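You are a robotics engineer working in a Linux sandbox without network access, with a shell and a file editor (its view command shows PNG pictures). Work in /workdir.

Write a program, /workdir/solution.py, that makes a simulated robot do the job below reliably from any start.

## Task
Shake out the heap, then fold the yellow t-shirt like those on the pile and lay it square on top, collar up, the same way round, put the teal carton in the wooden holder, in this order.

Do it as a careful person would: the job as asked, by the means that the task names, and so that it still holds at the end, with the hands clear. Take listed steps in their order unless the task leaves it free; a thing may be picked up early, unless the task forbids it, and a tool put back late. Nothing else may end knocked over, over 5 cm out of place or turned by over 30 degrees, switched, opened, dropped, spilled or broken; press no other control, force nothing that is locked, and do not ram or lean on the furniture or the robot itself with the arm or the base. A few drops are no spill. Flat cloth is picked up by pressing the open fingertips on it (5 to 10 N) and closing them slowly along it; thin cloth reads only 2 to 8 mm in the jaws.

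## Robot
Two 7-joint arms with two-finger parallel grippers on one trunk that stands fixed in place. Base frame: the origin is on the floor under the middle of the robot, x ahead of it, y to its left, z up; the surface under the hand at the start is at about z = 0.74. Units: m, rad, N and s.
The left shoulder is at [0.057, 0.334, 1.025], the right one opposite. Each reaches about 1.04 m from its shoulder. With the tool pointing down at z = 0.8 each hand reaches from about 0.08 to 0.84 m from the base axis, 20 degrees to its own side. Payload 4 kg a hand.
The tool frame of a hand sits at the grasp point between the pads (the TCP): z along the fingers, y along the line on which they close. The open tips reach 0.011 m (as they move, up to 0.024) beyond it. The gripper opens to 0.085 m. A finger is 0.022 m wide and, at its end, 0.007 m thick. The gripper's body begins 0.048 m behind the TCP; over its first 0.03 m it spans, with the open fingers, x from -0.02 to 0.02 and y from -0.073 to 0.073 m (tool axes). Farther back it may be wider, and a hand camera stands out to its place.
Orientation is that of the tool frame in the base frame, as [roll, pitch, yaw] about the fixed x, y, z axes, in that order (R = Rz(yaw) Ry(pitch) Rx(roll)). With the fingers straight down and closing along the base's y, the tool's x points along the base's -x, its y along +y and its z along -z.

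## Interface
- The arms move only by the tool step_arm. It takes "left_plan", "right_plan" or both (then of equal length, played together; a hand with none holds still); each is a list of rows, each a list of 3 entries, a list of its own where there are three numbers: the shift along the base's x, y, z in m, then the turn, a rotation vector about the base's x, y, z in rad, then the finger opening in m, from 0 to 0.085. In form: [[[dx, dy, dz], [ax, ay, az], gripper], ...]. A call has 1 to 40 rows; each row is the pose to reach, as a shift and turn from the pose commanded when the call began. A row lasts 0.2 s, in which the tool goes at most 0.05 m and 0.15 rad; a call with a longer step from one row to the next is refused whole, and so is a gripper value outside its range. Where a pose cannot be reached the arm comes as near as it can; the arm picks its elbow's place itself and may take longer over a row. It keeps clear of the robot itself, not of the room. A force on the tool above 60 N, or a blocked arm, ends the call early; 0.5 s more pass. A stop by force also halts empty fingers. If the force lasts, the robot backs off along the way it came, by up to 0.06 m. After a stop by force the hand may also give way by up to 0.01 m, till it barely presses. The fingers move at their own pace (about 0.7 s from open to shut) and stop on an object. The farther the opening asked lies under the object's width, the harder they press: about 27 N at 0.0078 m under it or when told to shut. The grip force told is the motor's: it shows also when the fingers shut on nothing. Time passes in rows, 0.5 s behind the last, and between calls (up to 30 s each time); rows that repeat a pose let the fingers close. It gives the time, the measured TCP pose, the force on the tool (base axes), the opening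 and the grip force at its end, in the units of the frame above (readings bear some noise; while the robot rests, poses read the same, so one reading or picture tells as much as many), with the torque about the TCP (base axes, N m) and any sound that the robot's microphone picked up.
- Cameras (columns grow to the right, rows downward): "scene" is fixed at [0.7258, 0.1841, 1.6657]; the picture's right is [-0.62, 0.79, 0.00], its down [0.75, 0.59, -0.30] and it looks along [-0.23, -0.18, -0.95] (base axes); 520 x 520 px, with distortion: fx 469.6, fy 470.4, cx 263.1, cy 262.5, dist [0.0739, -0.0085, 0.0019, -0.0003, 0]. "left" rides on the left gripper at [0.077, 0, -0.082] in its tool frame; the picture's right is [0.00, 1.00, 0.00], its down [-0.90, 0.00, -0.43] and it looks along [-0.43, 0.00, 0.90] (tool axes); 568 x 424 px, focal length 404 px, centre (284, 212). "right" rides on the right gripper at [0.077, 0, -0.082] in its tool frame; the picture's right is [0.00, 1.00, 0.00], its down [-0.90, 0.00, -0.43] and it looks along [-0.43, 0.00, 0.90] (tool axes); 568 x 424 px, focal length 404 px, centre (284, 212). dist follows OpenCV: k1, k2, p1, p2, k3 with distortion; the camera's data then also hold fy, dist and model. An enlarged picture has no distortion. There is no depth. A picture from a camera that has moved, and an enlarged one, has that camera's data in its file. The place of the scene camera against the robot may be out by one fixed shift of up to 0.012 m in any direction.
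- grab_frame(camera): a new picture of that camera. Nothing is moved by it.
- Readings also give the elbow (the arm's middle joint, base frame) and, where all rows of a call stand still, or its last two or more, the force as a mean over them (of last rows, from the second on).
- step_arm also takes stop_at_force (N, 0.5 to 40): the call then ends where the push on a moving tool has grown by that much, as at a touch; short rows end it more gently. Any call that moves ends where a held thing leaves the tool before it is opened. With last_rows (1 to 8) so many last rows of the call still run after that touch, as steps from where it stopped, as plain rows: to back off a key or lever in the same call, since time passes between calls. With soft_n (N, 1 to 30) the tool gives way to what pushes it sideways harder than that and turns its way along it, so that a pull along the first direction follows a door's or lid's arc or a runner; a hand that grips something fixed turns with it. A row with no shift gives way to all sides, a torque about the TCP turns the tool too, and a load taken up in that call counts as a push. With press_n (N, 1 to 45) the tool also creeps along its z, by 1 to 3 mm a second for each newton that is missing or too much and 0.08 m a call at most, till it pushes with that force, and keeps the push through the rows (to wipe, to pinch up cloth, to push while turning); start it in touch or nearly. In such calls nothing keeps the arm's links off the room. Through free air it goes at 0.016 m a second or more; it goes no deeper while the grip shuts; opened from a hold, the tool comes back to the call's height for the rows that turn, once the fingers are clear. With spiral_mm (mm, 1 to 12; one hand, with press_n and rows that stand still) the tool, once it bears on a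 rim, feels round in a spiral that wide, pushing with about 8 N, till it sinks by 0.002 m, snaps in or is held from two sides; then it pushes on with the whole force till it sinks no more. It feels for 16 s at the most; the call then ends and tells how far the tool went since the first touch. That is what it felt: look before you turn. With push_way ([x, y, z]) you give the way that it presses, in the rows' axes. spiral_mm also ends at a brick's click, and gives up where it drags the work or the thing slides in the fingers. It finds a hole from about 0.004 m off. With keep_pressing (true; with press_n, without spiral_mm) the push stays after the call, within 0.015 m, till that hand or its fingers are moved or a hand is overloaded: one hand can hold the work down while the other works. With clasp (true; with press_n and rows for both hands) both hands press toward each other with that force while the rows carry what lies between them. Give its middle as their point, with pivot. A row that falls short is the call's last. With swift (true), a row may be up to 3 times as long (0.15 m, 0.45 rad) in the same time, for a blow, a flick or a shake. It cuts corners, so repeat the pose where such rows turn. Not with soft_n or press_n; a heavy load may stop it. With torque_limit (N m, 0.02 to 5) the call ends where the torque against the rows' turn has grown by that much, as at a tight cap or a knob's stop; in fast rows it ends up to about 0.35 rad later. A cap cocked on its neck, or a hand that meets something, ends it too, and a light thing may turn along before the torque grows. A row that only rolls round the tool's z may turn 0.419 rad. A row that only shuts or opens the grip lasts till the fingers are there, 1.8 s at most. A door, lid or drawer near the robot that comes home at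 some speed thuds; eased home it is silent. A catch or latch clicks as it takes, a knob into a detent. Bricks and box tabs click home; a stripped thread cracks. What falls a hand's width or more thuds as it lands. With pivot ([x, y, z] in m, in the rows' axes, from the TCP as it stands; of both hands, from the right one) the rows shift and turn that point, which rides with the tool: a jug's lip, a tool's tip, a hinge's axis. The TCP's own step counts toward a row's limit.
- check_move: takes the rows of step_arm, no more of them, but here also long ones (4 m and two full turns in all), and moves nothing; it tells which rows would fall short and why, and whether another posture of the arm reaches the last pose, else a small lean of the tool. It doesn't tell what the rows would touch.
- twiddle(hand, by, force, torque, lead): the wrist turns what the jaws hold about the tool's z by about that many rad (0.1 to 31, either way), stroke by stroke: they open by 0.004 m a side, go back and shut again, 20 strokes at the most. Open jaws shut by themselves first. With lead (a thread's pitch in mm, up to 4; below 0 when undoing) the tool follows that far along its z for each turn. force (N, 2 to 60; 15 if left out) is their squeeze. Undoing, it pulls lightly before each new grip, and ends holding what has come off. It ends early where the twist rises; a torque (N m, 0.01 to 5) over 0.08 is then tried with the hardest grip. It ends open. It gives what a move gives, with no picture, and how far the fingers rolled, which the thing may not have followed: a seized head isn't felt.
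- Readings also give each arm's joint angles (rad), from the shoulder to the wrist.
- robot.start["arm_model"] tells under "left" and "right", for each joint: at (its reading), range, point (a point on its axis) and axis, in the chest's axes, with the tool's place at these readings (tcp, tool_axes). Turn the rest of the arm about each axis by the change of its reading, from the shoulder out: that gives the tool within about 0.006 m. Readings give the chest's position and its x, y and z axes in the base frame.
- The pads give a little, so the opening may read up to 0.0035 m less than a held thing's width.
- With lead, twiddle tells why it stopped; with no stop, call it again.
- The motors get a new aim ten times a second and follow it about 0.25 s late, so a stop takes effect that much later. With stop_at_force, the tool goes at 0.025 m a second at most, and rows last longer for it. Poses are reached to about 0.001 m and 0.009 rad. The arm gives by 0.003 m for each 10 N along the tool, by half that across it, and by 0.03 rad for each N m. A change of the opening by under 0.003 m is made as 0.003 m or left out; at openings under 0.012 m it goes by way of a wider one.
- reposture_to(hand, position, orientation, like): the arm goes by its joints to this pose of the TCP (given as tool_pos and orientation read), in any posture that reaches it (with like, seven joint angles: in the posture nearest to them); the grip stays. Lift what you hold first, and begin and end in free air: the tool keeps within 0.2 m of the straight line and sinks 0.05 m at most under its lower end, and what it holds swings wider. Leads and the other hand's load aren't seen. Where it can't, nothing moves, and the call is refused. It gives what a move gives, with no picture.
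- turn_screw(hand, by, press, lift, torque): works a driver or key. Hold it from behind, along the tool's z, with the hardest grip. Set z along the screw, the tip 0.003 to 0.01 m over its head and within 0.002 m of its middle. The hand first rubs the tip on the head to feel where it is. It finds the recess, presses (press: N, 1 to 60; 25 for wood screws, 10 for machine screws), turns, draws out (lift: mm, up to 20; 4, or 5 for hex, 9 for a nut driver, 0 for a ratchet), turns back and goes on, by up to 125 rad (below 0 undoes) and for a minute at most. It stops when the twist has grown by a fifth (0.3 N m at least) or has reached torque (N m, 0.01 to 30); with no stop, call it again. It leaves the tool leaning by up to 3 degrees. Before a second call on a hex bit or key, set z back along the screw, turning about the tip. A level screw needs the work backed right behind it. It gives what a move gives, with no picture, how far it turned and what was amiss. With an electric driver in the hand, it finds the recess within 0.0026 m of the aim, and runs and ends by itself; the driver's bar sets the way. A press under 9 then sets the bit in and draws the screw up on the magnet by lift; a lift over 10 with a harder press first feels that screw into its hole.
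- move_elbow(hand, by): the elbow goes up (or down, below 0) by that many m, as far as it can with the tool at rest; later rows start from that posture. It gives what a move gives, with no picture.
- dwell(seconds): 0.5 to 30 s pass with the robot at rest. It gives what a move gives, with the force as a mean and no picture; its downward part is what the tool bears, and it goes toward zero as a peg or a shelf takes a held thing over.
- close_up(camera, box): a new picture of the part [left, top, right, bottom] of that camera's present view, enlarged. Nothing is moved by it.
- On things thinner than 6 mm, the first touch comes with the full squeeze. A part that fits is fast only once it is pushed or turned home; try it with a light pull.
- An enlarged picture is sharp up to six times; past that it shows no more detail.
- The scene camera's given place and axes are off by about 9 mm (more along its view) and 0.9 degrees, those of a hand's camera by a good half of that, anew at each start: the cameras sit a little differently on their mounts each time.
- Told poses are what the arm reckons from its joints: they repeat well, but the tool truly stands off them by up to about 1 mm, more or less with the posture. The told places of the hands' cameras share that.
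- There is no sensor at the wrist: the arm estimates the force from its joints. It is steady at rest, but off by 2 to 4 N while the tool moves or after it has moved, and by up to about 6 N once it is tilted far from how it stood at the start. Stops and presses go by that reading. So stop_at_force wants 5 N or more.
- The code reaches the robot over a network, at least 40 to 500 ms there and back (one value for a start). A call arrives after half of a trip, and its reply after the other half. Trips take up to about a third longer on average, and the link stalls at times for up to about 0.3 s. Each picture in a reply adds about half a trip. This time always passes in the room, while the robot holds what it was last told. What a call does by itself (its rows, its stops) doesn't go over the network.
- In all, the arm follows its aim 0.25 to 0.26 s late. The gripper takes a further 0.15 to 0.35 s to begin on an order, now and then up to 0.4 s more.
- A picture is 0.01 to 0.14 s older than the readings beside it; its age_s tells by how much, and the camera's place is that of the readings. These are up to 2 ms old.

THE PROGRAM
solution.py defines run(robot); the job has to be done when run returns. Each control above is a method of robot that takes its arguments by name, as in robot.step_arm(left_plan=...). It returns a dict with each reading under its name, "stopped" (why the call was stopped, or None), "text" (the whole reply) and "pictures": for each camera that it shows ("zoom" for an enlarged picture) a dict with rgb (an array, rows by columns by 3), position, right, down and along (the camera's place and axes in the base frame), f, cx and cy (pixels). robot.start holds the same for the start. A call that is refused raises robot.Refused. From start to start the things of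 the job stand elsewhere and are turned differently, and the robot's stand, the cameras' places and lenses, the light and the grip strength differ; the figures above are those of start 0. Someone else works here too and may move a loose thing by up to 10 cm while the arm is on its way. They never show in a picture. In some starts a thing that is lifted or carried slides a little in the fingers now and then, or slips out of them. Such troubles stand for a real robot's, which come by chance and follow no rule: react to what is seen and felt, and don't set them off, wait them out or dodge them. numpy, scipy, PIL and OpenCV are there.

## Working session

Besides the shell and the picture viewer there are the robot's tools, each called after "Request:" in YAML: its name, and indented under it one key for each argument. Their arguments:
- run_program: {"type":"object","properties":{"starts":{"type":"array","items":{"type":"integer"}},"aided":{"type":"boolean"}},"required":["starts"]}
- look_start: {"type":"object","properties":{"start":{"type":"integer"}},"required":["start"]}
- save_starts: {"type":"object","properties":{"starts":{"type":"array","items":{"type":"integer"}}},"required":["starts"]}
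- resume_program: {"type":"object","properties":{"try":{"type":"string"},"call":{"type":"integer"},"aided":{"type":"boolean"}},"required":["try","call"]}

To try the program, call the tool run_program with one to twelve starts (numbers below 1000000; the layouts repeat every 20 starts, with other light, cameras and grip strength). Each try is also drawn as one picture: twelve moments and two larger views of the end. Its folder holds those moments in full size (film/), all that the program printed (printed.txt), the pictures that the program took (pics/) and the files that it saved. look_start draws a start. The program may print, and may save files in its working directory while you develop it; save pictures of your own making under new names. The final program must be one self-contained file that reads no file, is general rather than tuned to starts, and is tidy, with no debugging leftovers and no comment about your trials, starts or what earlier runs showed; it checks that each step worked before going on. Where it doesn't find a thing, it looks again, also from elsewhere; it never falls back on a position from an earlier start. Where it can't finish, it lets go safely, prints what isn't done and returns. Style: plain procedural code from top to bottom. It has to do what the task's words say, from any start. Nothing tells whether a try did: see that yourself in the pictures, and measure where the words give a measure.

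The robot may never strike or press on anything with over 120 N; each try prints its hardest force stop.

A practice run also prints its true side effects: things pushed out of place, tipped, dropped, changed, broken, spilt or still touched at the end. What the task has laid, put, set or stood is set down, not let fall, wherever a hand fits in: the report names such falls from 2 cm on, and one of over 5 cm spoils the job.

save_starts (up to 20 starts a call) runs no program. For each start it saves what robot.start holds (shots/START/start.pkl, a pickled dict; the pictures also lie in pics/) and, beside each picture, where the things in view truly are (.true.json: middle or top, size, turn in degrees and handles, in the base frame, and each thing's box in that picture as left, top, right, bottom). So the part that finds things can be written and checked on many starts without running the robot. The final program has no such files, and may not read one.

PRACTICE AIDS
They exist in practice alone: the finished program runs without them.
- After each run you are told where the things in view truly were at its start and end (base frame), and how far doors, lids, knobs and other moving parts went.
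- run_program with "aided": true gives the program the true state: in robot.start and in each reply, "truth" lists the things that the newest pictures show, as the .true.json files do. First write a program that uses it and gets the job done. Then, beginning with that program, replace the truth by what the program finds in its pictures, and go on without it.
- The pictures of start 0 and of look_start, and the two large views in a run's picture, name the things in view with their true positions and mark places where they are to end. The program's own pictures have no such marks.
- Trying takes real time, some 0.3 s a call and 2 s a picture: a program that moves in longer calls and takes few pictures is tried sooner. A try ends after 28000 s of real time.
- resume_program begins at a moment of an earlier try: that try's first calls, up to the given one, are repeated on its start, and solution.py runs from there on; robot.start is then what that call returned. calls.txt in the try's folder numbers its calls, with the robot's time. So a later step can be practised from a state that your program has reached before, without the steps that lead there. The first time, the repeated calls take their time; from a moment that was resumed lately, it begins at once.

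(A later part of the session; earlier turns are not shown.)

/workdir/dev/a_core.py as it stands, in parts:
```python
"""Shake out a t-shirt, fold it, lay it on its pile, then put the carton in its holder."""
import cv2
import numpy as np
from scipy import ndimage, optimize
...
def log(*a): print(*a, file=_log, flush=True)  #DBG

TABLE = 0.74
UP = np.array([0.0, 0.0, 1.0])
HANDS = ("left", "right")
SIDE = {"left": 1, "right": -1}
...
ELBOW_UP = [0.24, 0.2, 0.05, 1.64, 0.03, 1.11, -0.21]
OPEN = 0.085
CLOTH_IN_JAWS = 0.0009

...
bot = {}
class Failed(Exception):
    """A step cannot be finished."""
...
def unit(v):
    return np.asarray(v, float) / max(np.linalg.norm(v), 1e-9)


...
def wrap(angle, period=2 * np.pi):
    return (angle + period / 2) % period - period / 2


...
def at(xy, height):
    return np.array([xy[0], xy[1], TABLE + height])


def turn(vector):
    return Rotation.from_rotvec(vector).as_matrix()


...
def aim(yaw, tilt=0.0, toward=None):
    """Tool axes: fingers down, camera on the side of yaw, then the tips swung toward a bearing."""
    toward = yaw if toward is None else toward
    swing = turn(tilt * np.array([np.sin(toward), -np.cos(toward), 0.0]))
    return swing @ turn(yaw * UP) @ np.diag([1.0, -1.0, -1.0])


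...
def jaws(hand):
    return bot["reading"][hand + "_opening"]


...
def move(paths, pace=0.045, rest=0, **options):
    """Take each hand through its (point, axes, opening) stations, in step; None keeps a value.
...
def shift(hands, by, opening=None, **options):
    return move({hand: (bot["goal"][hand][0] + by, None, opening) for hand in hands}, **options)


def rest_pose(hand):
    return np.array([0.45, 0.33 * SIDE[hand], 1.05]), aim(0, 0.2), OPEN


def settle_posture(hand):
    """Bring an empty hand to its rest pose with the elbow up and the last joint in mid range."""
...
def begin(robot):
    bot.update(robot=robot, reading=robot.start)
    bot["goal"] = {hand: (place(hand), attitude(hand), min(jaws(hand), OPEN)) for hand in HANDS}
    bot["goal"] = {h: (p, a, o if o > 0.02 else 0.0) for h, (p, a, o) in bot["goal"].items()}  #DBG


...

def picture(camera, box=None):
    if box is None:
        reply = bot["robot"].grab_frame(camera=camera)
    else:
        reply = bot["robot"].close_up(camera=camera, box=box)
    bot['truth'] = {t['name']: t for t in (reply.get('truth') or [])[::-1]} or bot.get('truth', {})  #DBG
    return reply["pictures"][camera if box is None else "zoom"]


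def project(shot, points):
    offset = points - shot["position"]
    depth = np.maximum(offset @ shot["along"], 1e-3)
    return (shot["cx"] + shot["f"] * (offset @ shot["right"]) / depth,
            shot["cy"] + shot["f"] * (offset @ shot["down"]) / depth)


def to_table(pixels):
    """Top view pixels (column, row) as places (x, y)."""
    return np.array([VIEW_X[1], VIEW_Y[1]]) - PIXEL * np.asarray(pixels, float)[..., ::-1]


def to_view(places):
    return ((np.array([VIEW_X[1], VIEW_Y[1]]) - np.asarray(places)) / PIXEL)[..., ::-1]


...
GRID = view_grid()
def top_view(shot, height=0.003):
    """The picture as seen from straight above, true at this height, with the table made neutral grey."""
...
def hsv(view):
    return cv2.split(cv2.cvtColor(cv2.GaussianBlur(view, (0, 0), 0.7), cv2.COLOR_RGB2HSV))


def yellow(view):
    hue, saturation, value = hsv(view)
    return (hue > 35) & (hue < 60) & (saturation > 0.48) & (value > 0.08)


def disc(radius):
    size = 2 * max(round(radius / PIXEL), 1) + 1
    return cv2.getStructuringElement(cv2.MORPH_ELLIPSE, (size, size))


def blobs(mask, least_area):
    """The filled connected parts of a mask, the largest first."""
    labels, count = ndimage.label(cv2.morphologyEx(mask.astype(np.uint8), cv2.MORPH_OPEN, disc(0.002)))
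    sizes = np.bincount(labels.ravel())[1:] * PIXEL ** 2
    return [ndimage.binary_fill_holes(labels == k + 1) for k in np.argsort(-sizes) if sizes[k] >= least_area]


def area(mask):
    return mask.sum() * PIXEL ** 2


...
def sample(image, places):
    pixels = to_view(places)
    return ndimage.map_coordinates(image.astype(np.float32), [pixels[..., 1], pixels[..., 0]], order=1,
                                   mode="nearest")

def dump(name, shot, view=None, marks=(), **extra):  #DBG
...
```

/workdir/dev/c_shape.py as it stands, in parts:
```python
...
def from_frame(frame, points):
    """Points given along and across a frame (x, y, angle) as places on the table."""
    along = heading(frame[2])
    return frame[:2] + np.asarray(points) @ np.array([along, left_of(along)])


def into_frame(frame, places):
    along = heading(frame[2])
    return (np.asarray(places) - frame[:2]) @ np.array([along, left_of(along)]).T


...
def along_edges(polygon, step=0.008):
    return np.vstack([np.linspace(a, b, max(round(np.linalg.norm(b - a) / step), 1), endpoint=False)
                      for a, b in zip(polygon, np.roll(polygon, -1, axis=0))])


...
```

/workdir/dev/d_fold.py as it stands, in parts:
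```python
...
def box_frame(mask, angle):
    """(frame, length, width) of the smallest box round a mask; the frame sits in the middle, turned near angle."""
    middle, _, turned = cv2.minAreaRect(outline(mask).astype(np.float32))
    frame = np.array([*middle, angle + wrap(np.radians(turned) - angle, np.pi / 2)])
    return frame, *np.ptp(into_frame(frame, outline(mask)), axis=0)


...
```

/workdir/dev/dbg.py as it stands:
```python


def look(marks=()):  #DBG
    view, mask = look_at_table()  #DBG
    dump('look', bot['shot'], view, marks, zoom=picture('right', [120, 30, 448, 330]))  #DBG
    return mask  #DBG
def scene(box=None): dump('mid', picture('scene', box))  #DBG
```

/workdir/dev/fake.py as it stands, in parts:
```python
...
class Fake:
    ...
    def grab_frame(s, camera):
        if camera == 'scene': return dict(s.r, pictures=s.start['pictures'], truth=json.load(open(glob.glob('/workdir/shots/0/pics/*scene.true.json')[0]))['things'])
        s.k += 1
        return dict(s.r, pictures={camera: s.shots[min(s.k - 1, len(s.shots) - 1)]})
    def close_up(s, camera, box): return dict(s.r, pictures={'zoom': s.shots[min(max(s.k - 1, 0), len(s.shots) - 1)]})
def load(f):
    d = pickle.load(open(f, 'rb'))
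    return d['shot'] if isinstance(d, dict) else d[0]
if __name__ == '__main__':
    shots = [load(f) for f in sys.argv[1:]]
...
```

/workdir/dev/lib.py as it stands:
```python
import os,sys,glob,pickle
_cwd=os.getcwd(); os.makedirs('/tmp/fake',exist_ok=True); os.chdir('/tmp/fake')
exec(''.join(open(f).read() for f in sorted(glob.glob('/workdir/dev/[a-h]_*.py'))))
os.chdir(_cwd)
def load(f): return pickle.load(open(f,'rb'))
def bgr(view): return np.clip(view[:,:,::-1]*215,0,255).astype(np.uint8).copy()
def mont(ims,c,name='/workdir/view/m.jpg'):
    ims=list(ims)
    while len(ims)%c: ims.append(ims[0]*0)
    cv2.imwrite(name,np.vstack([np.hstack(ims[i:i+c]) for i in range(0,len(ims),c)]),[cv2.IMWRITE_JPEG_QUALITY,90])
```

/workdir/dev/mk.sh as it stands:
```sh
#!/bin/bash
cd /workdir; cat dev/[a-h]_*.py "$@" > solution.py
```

View /workdir/view/m.jpg

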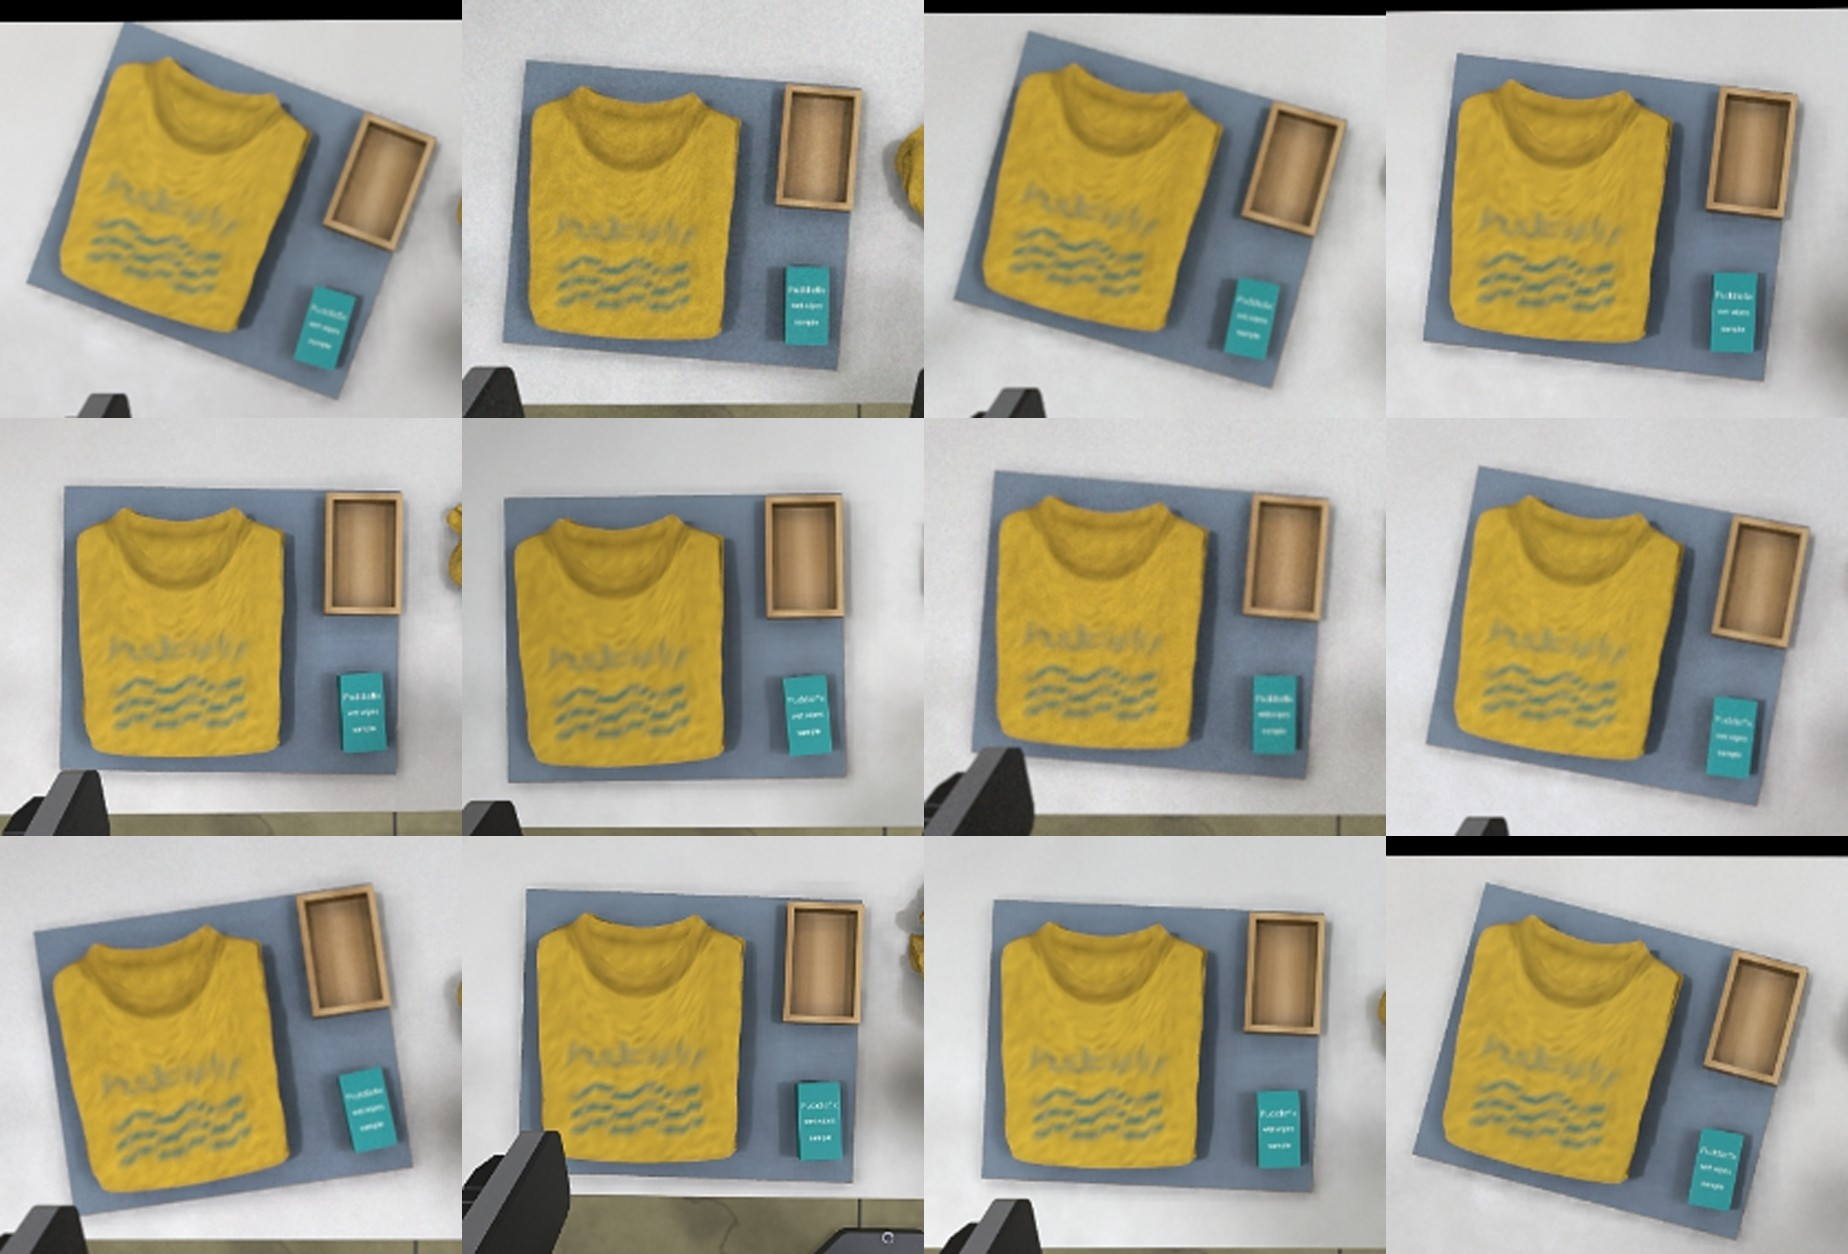

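```bash
cd /workdir; cat > /tmp/p2.py <<'E'
exec(open('/workdir/dev/lib.py').read())
def height_of(shots, mask):
    def shades(shot, height):
        u, v = project(shot, np.column_stack([GRID[mask], np.full(mask.sum(), TABLE + height)]))
        return ndimage.map_coordinates(cv2.GaussianBlur(shot["rgb"][..., 0].astype(np.float32), (0, 0), 1), [v, u], order=1)
    return max(np.arange(0.0, 0.14, 0.001), key=lambda height: np.corrcoef([shades(shot, height) for shot in shots])[0, 1])
def teal(view):
    hue, saturation, _ = hsv(view)
    return (hue > 165) & (hue < 197) & (saturation > 0.3)
def wood(view):
    hue, saturation, _ = hsv(view)
    return (hue > 12) & (hue < 39) & (saturation > 0.22) & (saturation < 0.66)
def solid(mask, r=0.01):
    closed = cv2.morphologyEx(mask.astype(np.uint8), cv2.MORPH_CLOSE, disc(0.002))
    return blobs(cv2.morphologyEx(ndimage.binary_fill_holes(closed).astype(np.uint8), cv2.MORPH_OPEN, disc(r)), 0.001)
ims=[]
for s in (1,2,3,5,7,9,10,13,16,17,18,19):
    D={k:load(f'runs/016_start{s}/{k}.pkl') for k in 'abch'}
    T={t['name']:t for t in sorted(D['a']['truth'],key=lambda t:t.get('centre',[0,0,0])[2])}
    P=T['folded yellow t-shirt']; pf=np.array([*P['centre'][:2],np.radians(P['yaw']+90)])
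    v=top_view(D['a']['shot'],0.05); m=blobs(yellow(v)&(GRID[...,1]>0.25),0.02)[0]
    h=height_of([D['a']['shot'],D['b']['shot']],cv2.erode(m.astype(np.uint8),disc(0.03))>0)
    out='%2d h %.3f'%(s,h)
    for k in 'ab':
        v=top_view(D[k]['shot'],h-0.006); m=blobs(yellow(v)&(GRID[...,1]>0.25),0.02)[0]
        f,l,w=box_frame(m,0)
        c=np.cov(GRID[m].T); a=0.5*np.arctan2(2*c[0,1],c[0,0]-c[1,1])
        out+=' | %s %s %.1f %.1f  %.3f %.3f'%(k,np.round(into_frame(pf,f[:2])*1000),np.degrees(f[2]-pf[2]),np.degrees(a-pf[2]),l,w)
    print(out)
    for nm,fn,hh,key in (('teal carton',teal,0.037,'centre'),('wooden holder',wood,0.027,'top')):
        t=T[nm]; tf=np.array([*t[key][:2],np.radians(t['yaw']+90)]); out='      '+nm[:4]
        for k in 'abc' if nm[0]=='t' else 'abh':
            v=top_view(D[k]['shot'],hh); B=solid(fn(v))
            out+=' | %s n%d'%(k,len(B))
            if B:
                m=min(B,key=lambda b:np.linalg.norm(GRID[b].mean(0)-tf[:2])); f,l,w=box_frame(m,0)
                out+=' %s %.1f %.3f %.3f'%(np.round(into_frame(tf,f[:2])*1000),np.degrees(f[2]-tf[2]),l,w)
        print(out)
E
python3 /tmp/p2.py
```

```text
 1 h 0.041 | a [ 5. -1.] 0.4 3.1  0.219 0.184 | b [ 5. -3.] 1.1 1.9  0.220 0.181
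      teal | a n1 [ 7. -3.] 0.3 0.073 0.043 | b n1 [6. 1.] -0.1 0.073 0.047 | c n1 [11. -7.] -1.4 0.033 0.046
      wood | a n1 [ 5. -3.] 0.4 0.111 0.071 | b n1 [ 4. -0.] 0.4 0.112 0.072 | h n1 [-6. -6.] 0.1 0.105 0.071
 2 h 0.045 | a [-4.  7.] 0.3 2.4  0.218 0.183 | b [-3.  6.] 0.6 1.7  0.220 0.183
      teal | a n1 [-1.  5.] 1.0 0.072 0.042 | b n0 | c n1 [22. -3.] 1.0 0.034 0.046
      wood | a n1 [-2.  5.] -0.2 0.111 0.072 | b n1 [-2.  7.] 0.2 0.112 0.074 | h n1 [ 4. -1.] 0.2 0.110 0.076
 3 h 0.039 | a [2. 4.] 0.4 2.7  0.218 0.185 | b [3. 3.] 1.0 1.6  0.219 0.181
      teal | a n1 [5. 1.] 0.1 0.073 0.043 | b n1 [5. 6.] -0.5 0.072 0.046 | c n1 [13. -9.] 0.7 0.045 0.045
      wood | a n1 [2. 3.] 0.1 0.110 0.071 | b n1 [2. 7.] 0.1 0.111 0.072 | h n1 [ 1. -6.] 0.1 0.104 0.071
 5 h 0.055 | a [-7. -0.] 1.0 3.0  0.219 0.184 | b [-6. -0.] 0.3 1.4  0.219 0.182
      teal | a n1 [-3. -2.] -0.4 0.075 0.043 | b n1 [-3. -1.] 3.0 0.074 0.050 | c n1 [19.  1.] 3.0 0.034 0.048
      wood | a n1 [-1. -2.] 0.1 0.115 0.073 | b n1 [-0. -3.] -0.1 0.115 0.075 | h n1 [-2.  3.] 0.3 0.116 0.078
 7 h 0.044 | a [-1. -4.] 0.0 3.3  0.218 0.182 | b [ 1. -5.] 0.0 1.8  0.218 0.184
      teal | a n1 [ 1. -6.] 0.2 0.074 0.044 | b n0 | c n0
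      wood | a n1 [ 2. -4.] 1.0 0.110 0.070 | b n1 [ 2. -4.] 1.0 0.110 0.074 | h n1 [-6. -2.] -0.3 0.109 0.073
 9 h 0.048 | a [-7. 14.] -1.4 2.3  0.218 0.182 | b [-7. 12.] -0.4 1.2  0.219 0.181
      teal | a n1 [-4. 11.] -0.2 0.074 0.043 | b n1 [-5. 14.] -5.0 0.072 0.046 | c n1 [31.  0.] -5.0 0.034 0.048
      wood | a n1 [-5. 10.] -1.0 0.112 0.070 | b n1 [-5. 12.] 0.8 0.112 0.073 | h n1 [12. -0.] -1.0 0.110 0.078
10 h 0.047 | a [3. 1.] -0.7 1.6  0.218 0.182 | b [2. 1.] -0.5 0.6  0.216 0.181
      teal | a n1 [6. 0.] 1.0 0.072 0.042 | b n1 [5. 4.] 1.0 0.070 0.046 | c n0
      wood | a n1 [ 4. -0.] 0.1 0.112 0.072 | b n1 [3. 1.] 0.2 0.112 0.074 | h n1 [-2. -8.] 0.6 0.108 0.072
13 h 0.048 | a [-6. -5.] -0.7 1.1  0.218 0.183 | b [-6. -6.] -0.5 0.1  0.218 0.181
      teal | a n1 [-4. -7.] 0.3 0.074 0.043 | b n1 [-4. -4.] -0.1 0.073 0.048 | c n1 [17.  0.] 2.2 0.030 0.048
      wood | a n1 [-4. -8.] 0.0 0.112 0.072 | b n1 [-4. -7.] 0.2 0.113 0.074 | h n1 [-5.  1.] 0.4 0.111 0.075
16 h 0.062 | a [-5.  1.] -0.3 2.1  0.215 0.180 | b [-5.  1.] -0.5 1.6  0.215 0.179
      teal | a n1 [-1. -0.] 0.5 0.074 0.044 | b n1 [ 8. -0.] -0.7 0.053 0.050 | c n0
      wood | a n1 [ 0. -0.] 0.1 0.114 0.073 | b n1 [-1. -3.] 0.1 0.113 0.076 | h n1 [-1. -2.] 0.1 0.115 0.078
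17 h 0.046 | a [10. -3.] 0.0 4.2  0.218 0.182 | b [ 8. -2.] 0.0 0.7  0.218 0.180
      teal | a n1 [ 9. -2.] -3.0 0.072 0.042 | b n0 | c n0
      wood | a n1 [ 8. -4.] 1.0 0.108 0.072 | b n1 [ 6. -1.] -0.8 0.110 0.074 | h n1 [-4. -9.] -1.0 0.107 0.071
18 h 0.034 | a [ 2. -2.] 1.0 2.1  0.220 0.184 | b [ 3. -1.] -0.1 0.6  0.221 0.184
      teal | a n1 [ 3. -2.] -1.0 0.072 0.042 | b n1 [3. 5.] -1.0 0.072 0.048 | c n0
      wood | a n1 [ 1. -1.] 0.4 0.111 0.071 | b n1 [1. 3.] 0.5 0.111 0.073 | h n1 [-2. -3.] 3.0 0.104 0.070
19 h 0.044 | a [-11.  -1.] 0.6 2.0  0.218 0.183 | b [-11.  -1.] 0.8 1.2  0.218 0.181
      teal | a n1 [-8. -1.] 0.4 0.073 0.042 | b n1 [-8.  2.] -0.3 0.073 0.047 | c n1 [18.  3.] 1.5 0.040 0.048
      wood | a n1 [-9. -2.] 0.3 0.111 0.071 | b n1 [-10.   0.] 0.1 0.112 0.072 | h n1 [1. 4.] 0.1 0.110 0.075
```

```bash
cd /workdir; cat > /tmp/p1.py <<'E'
exec(open('/workdir/dev/lib.py').read())
print(cv2.__version__, hasattr(cv2,'SIFT_create'))
for f in glob.glob('shots/*/start.pkl'):
    p=load(f)['pictures']; print({k:(sorted(set(v)-{'rgb','position','right','down','along','f','cx','cy'}),round(v['f']),v['cx'],v['cy']) for k,v in p.items() if k!='scene'}) if f.split('/')[1] in('0','1','2','3') else 0
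    assert 'dist' not in p['left'] and 'dist' not in p['right']
ims=[]
for s,k in [(s,'c') for s in (1,2,3,5,7,9,10,16)]+[(s,'b') for s in (2,7,16,17)]:
    d=load(f'runs/016_start{s}/{k}.pkl'); v=top_view(d['shot'],0.037)
    T={t['name']:t for t in load(f'runs/016_start{s}/a.pkl')['truth']}
    c=T['teal carton']['centre']; q=np.round(to_view(c[:2])).astype(int)
    im=bgr(v)[q[1]-35:q[1]+35,q[0]-35:q[0]+35]
    ims.append(cv2.resize(im,None,fx=3,fy=3,interpolation=cv2.INTER_CUBIC))
    H,S,V=hsv(v); print(s,k,[ (int(H[q[1]+a,q[0]+5]),round(float(S[q[1]+a,q[0]+5]),2),round(float(V[q[1]+a,q[0]+5]),2)) for a in (-24,-14,0,12)])
mont(ims,6)
E
python3 /tmp/p1.py
```

```text
4.12.0 True
{'right': (['age_s'], 404, 284.0, 212.0), 'left': (['age_s'], 404, 284.0, 212.0)}
{'right': (['age_s'], 404, 284.0, 212.0), 'left': (['age_s'], 404, 284.0, 212.0)}
{'right': (['age_s'], 404, 284.0, 212.0), 'left': (['age_s'], 404, 284.0, 212.0)}
{'right': (['age_s'], 404, 284.0, 212.0), 'left': (['age_s'], 404, 284.0, 212.0)}
1 c [(210, 0.21, 0.73), (200, 0.27, 0.68), (184, 0.43, 0.86), (214, 0.1, 1.28)]
2 c [(212, 0.23, 0.8), (184, 0.56, 0.93), (196, 0.25, 1.38), (217, 0.15, 1.8)]
3 c [(208, 0.22, 0.68), (181, 0.65, 0.72), (182, 0.18, 0.97), (227, 0.14, 1.57)]
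5 c [(212, 0.23, 0.66), (182, 0.59, 0.72), (190, 0.25, 1.05), (237, 0.05, 1.56)]
7 c [(212, 0.23, 0.85), (187, 0.44, 0.93), (222, 0.08, 1.59), (205, 0.13, 1.51)]
9 c [(188, 0.45, 0.7), (188, 0.3, 1.1), (221, 0.15, 1.9), (199, 0.27, 0.84)]
10 c [(215, 0.22, 0.8), (185, 0.52, 0.89), (203, 0.16, 1.47), (223, 0.15, 1.88)]
16 c [(214, 0.2, 0.64), (186, 0.39, 0.9), (225, 0.09, 1.65), (192, 0.27, 1.07)]
2 b [(212, 0.18, 0.58), (184, 0.3, 0.79), (188, 0.21, 0.93), (190, 0.23, 0.89)]
7 b [(211, 0.21, 0.53), (189, 0.32, 0.75), (190, 0.23, 0.76), (189, 0.27, 0.63)]
16 b [(212, 0.2, 0.57), (182, 0.45, 0.67), (182, 0.23, 0.81), (187, 0.25, 0.78)]
17 b [(211, 0.21, 0.49), (193, 0.23, 0.92), (195, 0.17, 0.91), (53, 0.1, 0.17)]
```

View /workdir/view/m.jpg

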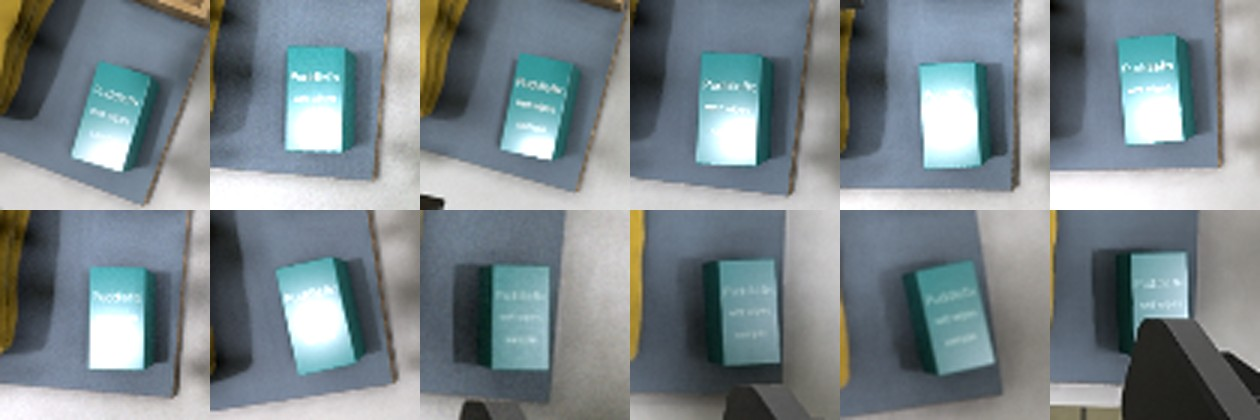

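```bash
cd /workdir; cp dev/a_core.py dev/old/a_core2.py; cp dev/b_cloth.py dev/old/b_cloth2.py; cp dev/d_fold.py dev/old/d_fold2.py
python3 - <<'E'
s=open('dev/a_core.py').read()
s=s.replace('import cv2\nimport numpy','import itertools\n\nimport cv2\nimport numpy')
s=s.replace('bot.update(robot=robot, reading=robot.start)','bot.update(robot=robot, reading=robot.start, mount={hand: np.zeros(6) for hand in HANDS})')
old=s[s.index('def picture(camera'):s.index('def project(')]
new='''def picture(hand):
    """A picture from a hand's camera, with the camera's place corrected for how it sits on its mount."""
    reply = bot["robot"].grab_frame(camera=hand)
    bot['truth'] = {t['name']: t for t in sorted(reply.get('truth') or [], key=lambda t: t.get('centre', [0, 0, 0])[2])}  #DBG
    shot, mount = reply["pictures"][hand], bot["mount"][hand]
    axes = np.column_stack([shot["right"], shot["down"], shot["along"]])
    return {**shot, "position": shot["position"] + axes @ mount[:3], "axes": axes @ turn(mount[3:])}


def look_from(hand, spot, height, axes):
    """Take a picture with the hand's camera at this height and its optical axis on the spot."""
    along = axes @ CAMERA_LOOKS
    point = at(spot, 0) + height / along[2] * along - axes @ CAMERA_PLACE
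    move({other: (point, axes, OPEN) if other == hand else rest_pose(other) for other in HANDS}, pace=0.09, rest=1)
    return picture(hand)


def calibrate(hand, spot):
    """Find how the hand's camera sits: seen in any attitude, the rays to one thing must meet."""
    sift, views = cv2.SIFT_create(contrastThreshold=0.015), []
    for yaw, tilt in ((0, 0.1), (1.2 * SIDE[hand], 0.45), (0, 0.85), (-0.9 * SIDE[hand], 0.45)):
        shot = look_from(hand, spot, 0.4, aim(yaw, tilt))
        points, looks = sift.detectAndCompute(cv2.cvtColor(shot["rgb"], cv2.COLOR_RGB2GRAY), None)
        dump('cal', shot)  #DBG
        if len(points) > 1:
            rays = [unit([p.pt[0] - shot["cx"], p.pt[1] - shot["cy"], shot["f"]]) for p in points]
            views.append((shot["position"], shot["axes"], rays, looks))
    pairs = []
    for one, other in itertools.combinations(views, 2):
        matches = [best for best, second in cv2.BFMatcher().knnMatch(one[3], other[3], k=2)
                   if best.distance < 0.75 * second.distance]
        rays = np.array([[one[2][m.queryIdx], other[2][m.trainIdx]] for m in matches]).reshape(-1, 2, 3)
        pairs.append((one, other, rays[np.linalg.norm(rays[:, 0] - rays[:, 1], axis=1) > 0.01]))

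    def gaps(mount):
        found = [0.1 * mount[:3], 0.05 * mount[3:]]
        for one, other, rays in pairs:
            normals = np.cross(rays[:, 0] @ (one[1] @ turn(mount[3:])).T, rays[:, 1] @ (other[1] @ turn(mount[3:])).T)
            found.append(normals @ (one[0] - other[0] + (one[1] - other[1]) @ mount[:3]) / np.linalg.norm(normals, axis=1))
        return np.concatenate(found)

    mount = np.zeros(6)
    for scale in (0.01, 0.002, 0.0005):
        mount = optimize.least_squares(gaps, mount, loss="cauchy", f_scale=scale).x
    log('CAL', hand, np.round(mount * 1000, 1), len(gaps(mount)), np.sum(abs(gaps(mount)) < 0.001))  #DBG
    if np.sum(abs(gaps(mount)) < 0.001) > 40 and abs(mount).max() < 0.04:
        bot["mount"][hand] = mount


'''
s=s.replace(old,new)
old=s[s.index('def project('):s.index('def to_table(')]
new='''def project(shot, points):
    right, down, depth = np.moveaxis((points - shot["position"]) @ shot["axes"], -1, 0)
    depth = np.maximum(depth, 1e-3)
    return shot["cx"] + shot["f"] * right / depth, shot["cy"] + shot["f"] * down / depth


'''
s=s.replace(old,new)
s=s.replace('OPEN = 0.085\n','CAMERA_PLACE, CAMERA_LOOKS = np.array([0.077, 0.0, -0.082]), np.array([-0.43, 0.0, 0.903])\nOPEN = 0.085\n')
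open('dev/a_core.py','w').write(s)
s=open('dev/lib.py').read()
s=s.replace("def load(f): return pickle.load(open(f,'rb'))","""def load(f):
    d=pickle.load(open(f,'rb'))
    if isinstance(d,dict) and 'shot' in d and 'axes' not in d['shot']: d['shot']['axes']=np.column_stack([d['shot'][k] for k in ('right','down','along')])
    return d""")
open('dev/lib.py','w').write(s)
open('dev/dbg.py','w').write('')
E
cat > dev/f_carton.py <<'E'


# ---------------------------------------------------------------- the carton

BOARD, HOLDER_FLOOR, HOLDER_RIM, HOLDER_WALL, CARTON_HEIGHT = 0.009, 0.013, 0.027, 0.006, 0.028
GRIP_DEPTH = 0.014
LOOKOUTS = ((0.64, 0.3), (0.62, 0.42), (0.6, 0.12), (0.76, 0.3))


def teal(view):
    hue, saturation, value = hsv(view)
    coloured = (hue > 165) & (hue < 199) & (saturation > 0.16)
    strong = cv2.morphologyEx((coloured & (saturation > 0.35)).astype(np.uint8), cv2.MORPH_OPEN, disc(0.002))
    return coloured | ((value > 1.12) & (cv2.dilate(strong, disc(0.04)) > 0))


def wooden(view):
    hue, saturation, _ = hsv(view)
    return (hue > 12) & (hue < 39) & (saturation > 0.22) & (saturation < 0.66)


def board_blue(view):
    hue, saturation, _ = hsv(view)
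    return (hue > 200) & (hue < 230) & (saturation > 0.13)


def find_box(shot, colour, low, high, shortest, longest):
    """(frame, length, width) of an upright box of this colour between two heights, or None."""
    masks = [ndimage.binary_fill_holes(cv2.morphologyEx(colour(top_view(shot, height)).astype(np.uint8),
                                                        cv2.MORPH_CLOSE, disc(0.004))) for height in (low, high)]
    for mask in blobs(cv2.morphologyEx((masks[0] & masks[1]).astype(np.uint8), cv2.MORPH_OPEN, disc(0.006)), 0.001):
        frame, length, width = box_frame(mask, 0.0)
        if width > length:
            frame, length, width = box_frame(mask, np.pi / 2)
        if shortest < length < longest and 1.3 < length / width < 2.8 and area(mask) > 0.88 * length * width:
            return frame, length, width
    return None


def find_holder(shot):
    return find_box(shot, wooden, BOARD, HOLDER_RIM, 0.09, 0.14)


def find_carton(shot):
    """(frame, length, width, height of its foot) of the carton, or None."""
    found = find_box(shot, teal, BOARD + 0.01, CARTON_HEIGHT, 0.05, 0.085)
    if found is None:
        return None
    around = from_frame(found[0], along_edges(rectangle(found[1] + 0.03, found[2] + 0.03)))
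    foot = BOARD if sample(board_blue(top_view(shot, BOARD)), around).mean() > 0.3 else 0.0
    found = find_box(shot, teal, foot, foot + CARTON_HEIGHT, 0.05, 0.085)
    return found and (*found, foot)


def search(find, name):
    """Look for a thing from one place after the other."""
    for spot in LOOKOUTS:
        shot = look_from("left", spot, 0.45, aim(0, 0.55))
        found = find(shot)
        dump('look', shot, top_view(shot, 0.03), [from_frame(found[0], rectangle(*found[1:3])[[0, 1, 2, 3, 0]])] if found else [], pile=1)  #DBG
        if found:
            return found
    raise Failed(f"the {name} is nowhere to be seen")


def over_box(frame, height, crosswise, opening=None):
    """The station with the fingertips at this height over a box, the jaws closing on its ends or its sides."""
    axes = aim(wrap(frame[2], np.pi) if crosswise else wrap(frame[2] + np.pi, np.pi) - np.pi / 2)
    return at(frame, height + (0.018 if crosswise else 0.013)), axes, opening


def take_carton(carton, crosswise):
    """Grip the carton after a last look from just above it; gives its width in the jaws, or None."""
    for _ in range(4):
        move({"left": over_box(carton[0], 0.125, crosswise, OPEN)}, pace=0.09, rest=1)
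        shot = picture("left")
        before, carton = carton, find_carton(shot)
        dump('look', shot, top_view(shot, 0.037), [from_frame(carton[0], rectangle(*carton[1:3])[[0, 1, 2, 3, 0]])] if carton else [], pile=1)  #DBG
        log('CARTON', before, carton, bot['truth'].get('teal carton'))  #DBG
        if carton is None:
            return None
        if np.linalg.norm(carton[0][:2] - before[0][:2]) < 0.02:
            break
    frame, length, width, foot = carton
    span, top = width if crosswise else length, foot + CARTON_HEIGHT
    move({"left": over_box(frame, top + 0.012, crosswise, min(span + 0.02, OPEN))})
    if not move({"left": over_box(frame, top - GRIP_DEPTH, crosswise)}, pace=0.005, stop_at_force=8):
        move({"left": (None, None, span - 0.01)})
        if abs(jaws("left") - span) < 0.007:
            return jaws("left")
    move({"left": (None, None, OPEN)})
    shift(["left"], 0.1 * UP)
    return None


def set_carton_down(holder, crosswise, span):
    """Carry the gripped carton to the holder and let it go once it stands."""
    tips = CARTON_HEIGHT - GRIP_DEPTH
    shift(["left"], 0.035 * UP, pace=0.02)
    move({"left": over_box(holder, HOLDER_RIM + tips + 0.017, crosswise)}, pace=0.03)
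    if jaws("left") > span - 0.003:
        move({"left": over_box(holder, HOLDER_FLOOR + tips - 0.004, crosswise)}, pace=0.003, stop_at_force=5)
    move({"left": (None, None, min(span + 0.012, OPEN))})
    shift(["left"], 0.1 * UP)


def stow_carton():
    for attempt in range(7):
        holder, length, width = search(find_holder, "holder")
        carton = find_carton(picture("left")) or search(find_carton, "carton")
        log('HOLDER', holder, length, width, bot['truth'].get('wooden holder'), carton)  #DBG
        corners_in_holder = into_frame(holder, from_frame(carton[0], rectangle(*carton[1:3])))
        if np.all(abs(corners_in_holder) < np.array([length, width]) / 2 - HOLDER_WALL + 0.002):
            return
        ends = from_frame(carton[0], [[way * (carton[1] / 2 + 0.012), 0] for way in (-1, 1)])
        hemmed_in = np.all(abs(into_frame(holder, ends)) < np.array([length, width]) / 2 + 0.01, axis=1).any()
        crosswise = hemmed_in != (attempt in (3, 4))
        span = take_carton(carton, crosswise)
        if span:
            set_carton_down(holder, crosswise, span)
    raise Failed("the carton will not go into the holder")
E
cat >> dev/c_shape.py <<'E'


def rectangle(length, width):
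    return np.array([[1, 1], [1, -1], [-1, -1], [-1, 1]]) * [length / 2, width / 2]
E
cat > dev/e15.py <<'E'

def run(robot):
    begin(robot)
    for hand in HANDS:
        settle_posture(hand)
    calibrate("right", (0.63, 0.03))
    shot = look_from("right", (0.62, 0.05), 0.5, aim(0, 0.55))
    log('RIGHT', find_holder(shot), bot['truth'].get('wooden holder'), find_carton(shot), bot['truth'].get('teal carton'))
    calibrate("left", (0.63, 0.3))
    stow_carton()
E
dev/mk.sh dev/e15.py; sed -i "s/return d\['shot'\] if isinstance(d, dict) else d\[0\]/return d['shot'] if isinstance(d, dict) else d[0]/" dev/fake.py; python3 dev/fake.py runs/016_start2/a.pkl 2>&1 | tail -5; grep -v '^  [lr] t' /tmp/fake/log.txt | head -40 | cut -c1-200
```

```text
    stow_carton()
    ~~~~~~~~~~~^^
  File "/workdir/solution.py", line 785, in stow_carton
    raise Failed("the carton will not go into the holder")
solution.Failed: the carton will not go into the holder
posture left 0.0 [-0.651, 0.438, -1.168, 1.461, 0.401, 1.504, 2.634]
posture right 0.0 [-0.405, 0.571, -1.061, 1.503, 0.503, 1.363, 2.449]
  rows 7 gap 0.261
  rows 7 gap 0.098
  rows 7 gap 0.086
  rows 6 gap 0.179
CAL right [0. 0. 0. 0. 0. 0.] 6 6
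  rows 6 gap 0.163
RIGHT (array([ 0.68454921,  0.25804099, -0.09065986]), np.float64(0.10864289519726557), np.float64(0.0707989538129038)) None (array([0.53899997, 0.26899999, 0.        ]), np.float64(0.0739999999999999
  rows 7 gap 0.216
  rows 7 gap 0.380
  rows 7 gap 0.376
  rows 6 gap 0.507
CAL left [0. 0. 0. 0. 0. 0.] 6 6
  rows 6 gap 0.499
DUMP 09_look 
HOLDER [ 0.68454921  0.25804099 -0.09065986] 0.10864289519726557 0.0707989538129038 None (array([0.53899997, 0.26899999, 0.        ]), np.float64(0.07399999999999995), np.float64(0.04199999999999998),
  rows 9 gap 0.442
DUMP 10_look 
CARTON (array([0.53899997, 0.26899999, 0.        ]), np.float64(0.07399999999999995), np.float64(0.04199999999999998), 0.009) (array([0.53899997, 0.26899999, 0.        ]), np.float64(0.073999999999999
  rows 2 gap 0.448
  rows 6 gap 0.458
  rows 1 gap 0.457
  rows 3 gap 0.439
  rows 9 gap 0.448
DUMP 11_look 
HOLDER [ 0.68454921  0.25804099 -0.09065986] 0.10864289519726557 0.0707989538129038 None (array([0.53899997, 0.26899999, 0.        ]), np.float64(0.07399999999999995), np.float64(0.04199999999999998),
  rows 9 gap 0.442
DUMP 12_look 
CARTON (array([0.53899997, 0.26899999, 0.        ]), np.float64(0.07399999999999995), np.float64(0.04199999999999998), 0.009) (array([0.53899997, 0.26899999, 0.        ]), np.float64(0.073999999999999
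  rows 2 gap 0.448
  rows 6 gap 0.458
  rows 1 gap 0.457
  rows 3 gap 0.439
  rows 9 gap 0.448
DUMP 13_look 
HOLDER [ 0.68454921  0.25804099 -0.09065986] 0.10864289519726557 0.0707989538129038 None (array([0.53899997, 0.26899999, 0.        ]), np.float64(0.07399999999999995), np.float64(0.04199999999999998),
  rows 9 gap 0.442
DUMP 14_look 
CARTON (array([0.53899997, 0.26899999, 0.        ]), np.float64(0.07399999999999995), np.float64(0.04199999999999998), 0.009) (array([0.53899997, 0.26899999, 0.        ]), np.float64(0.073999999999999
```

```bash
cd /workdir; python3 - <<'E'
s=open('dev/f_carton.py').read()
s=s.replace("axes = aim(wrap(frame[2], np.pi) if crosswise else wrap(frame[2] + np.pi, np.pi) - np.pi / 2)","axes = aim(wrap(frame[2] + (0 if crosswise else np.pi / 2) + 0.8, np.pi) - 0.8)")
open('dev/f_carton.py','w').write(s)
E
dev/mk.sh dev/e15.py
```

```text
(no output)
```

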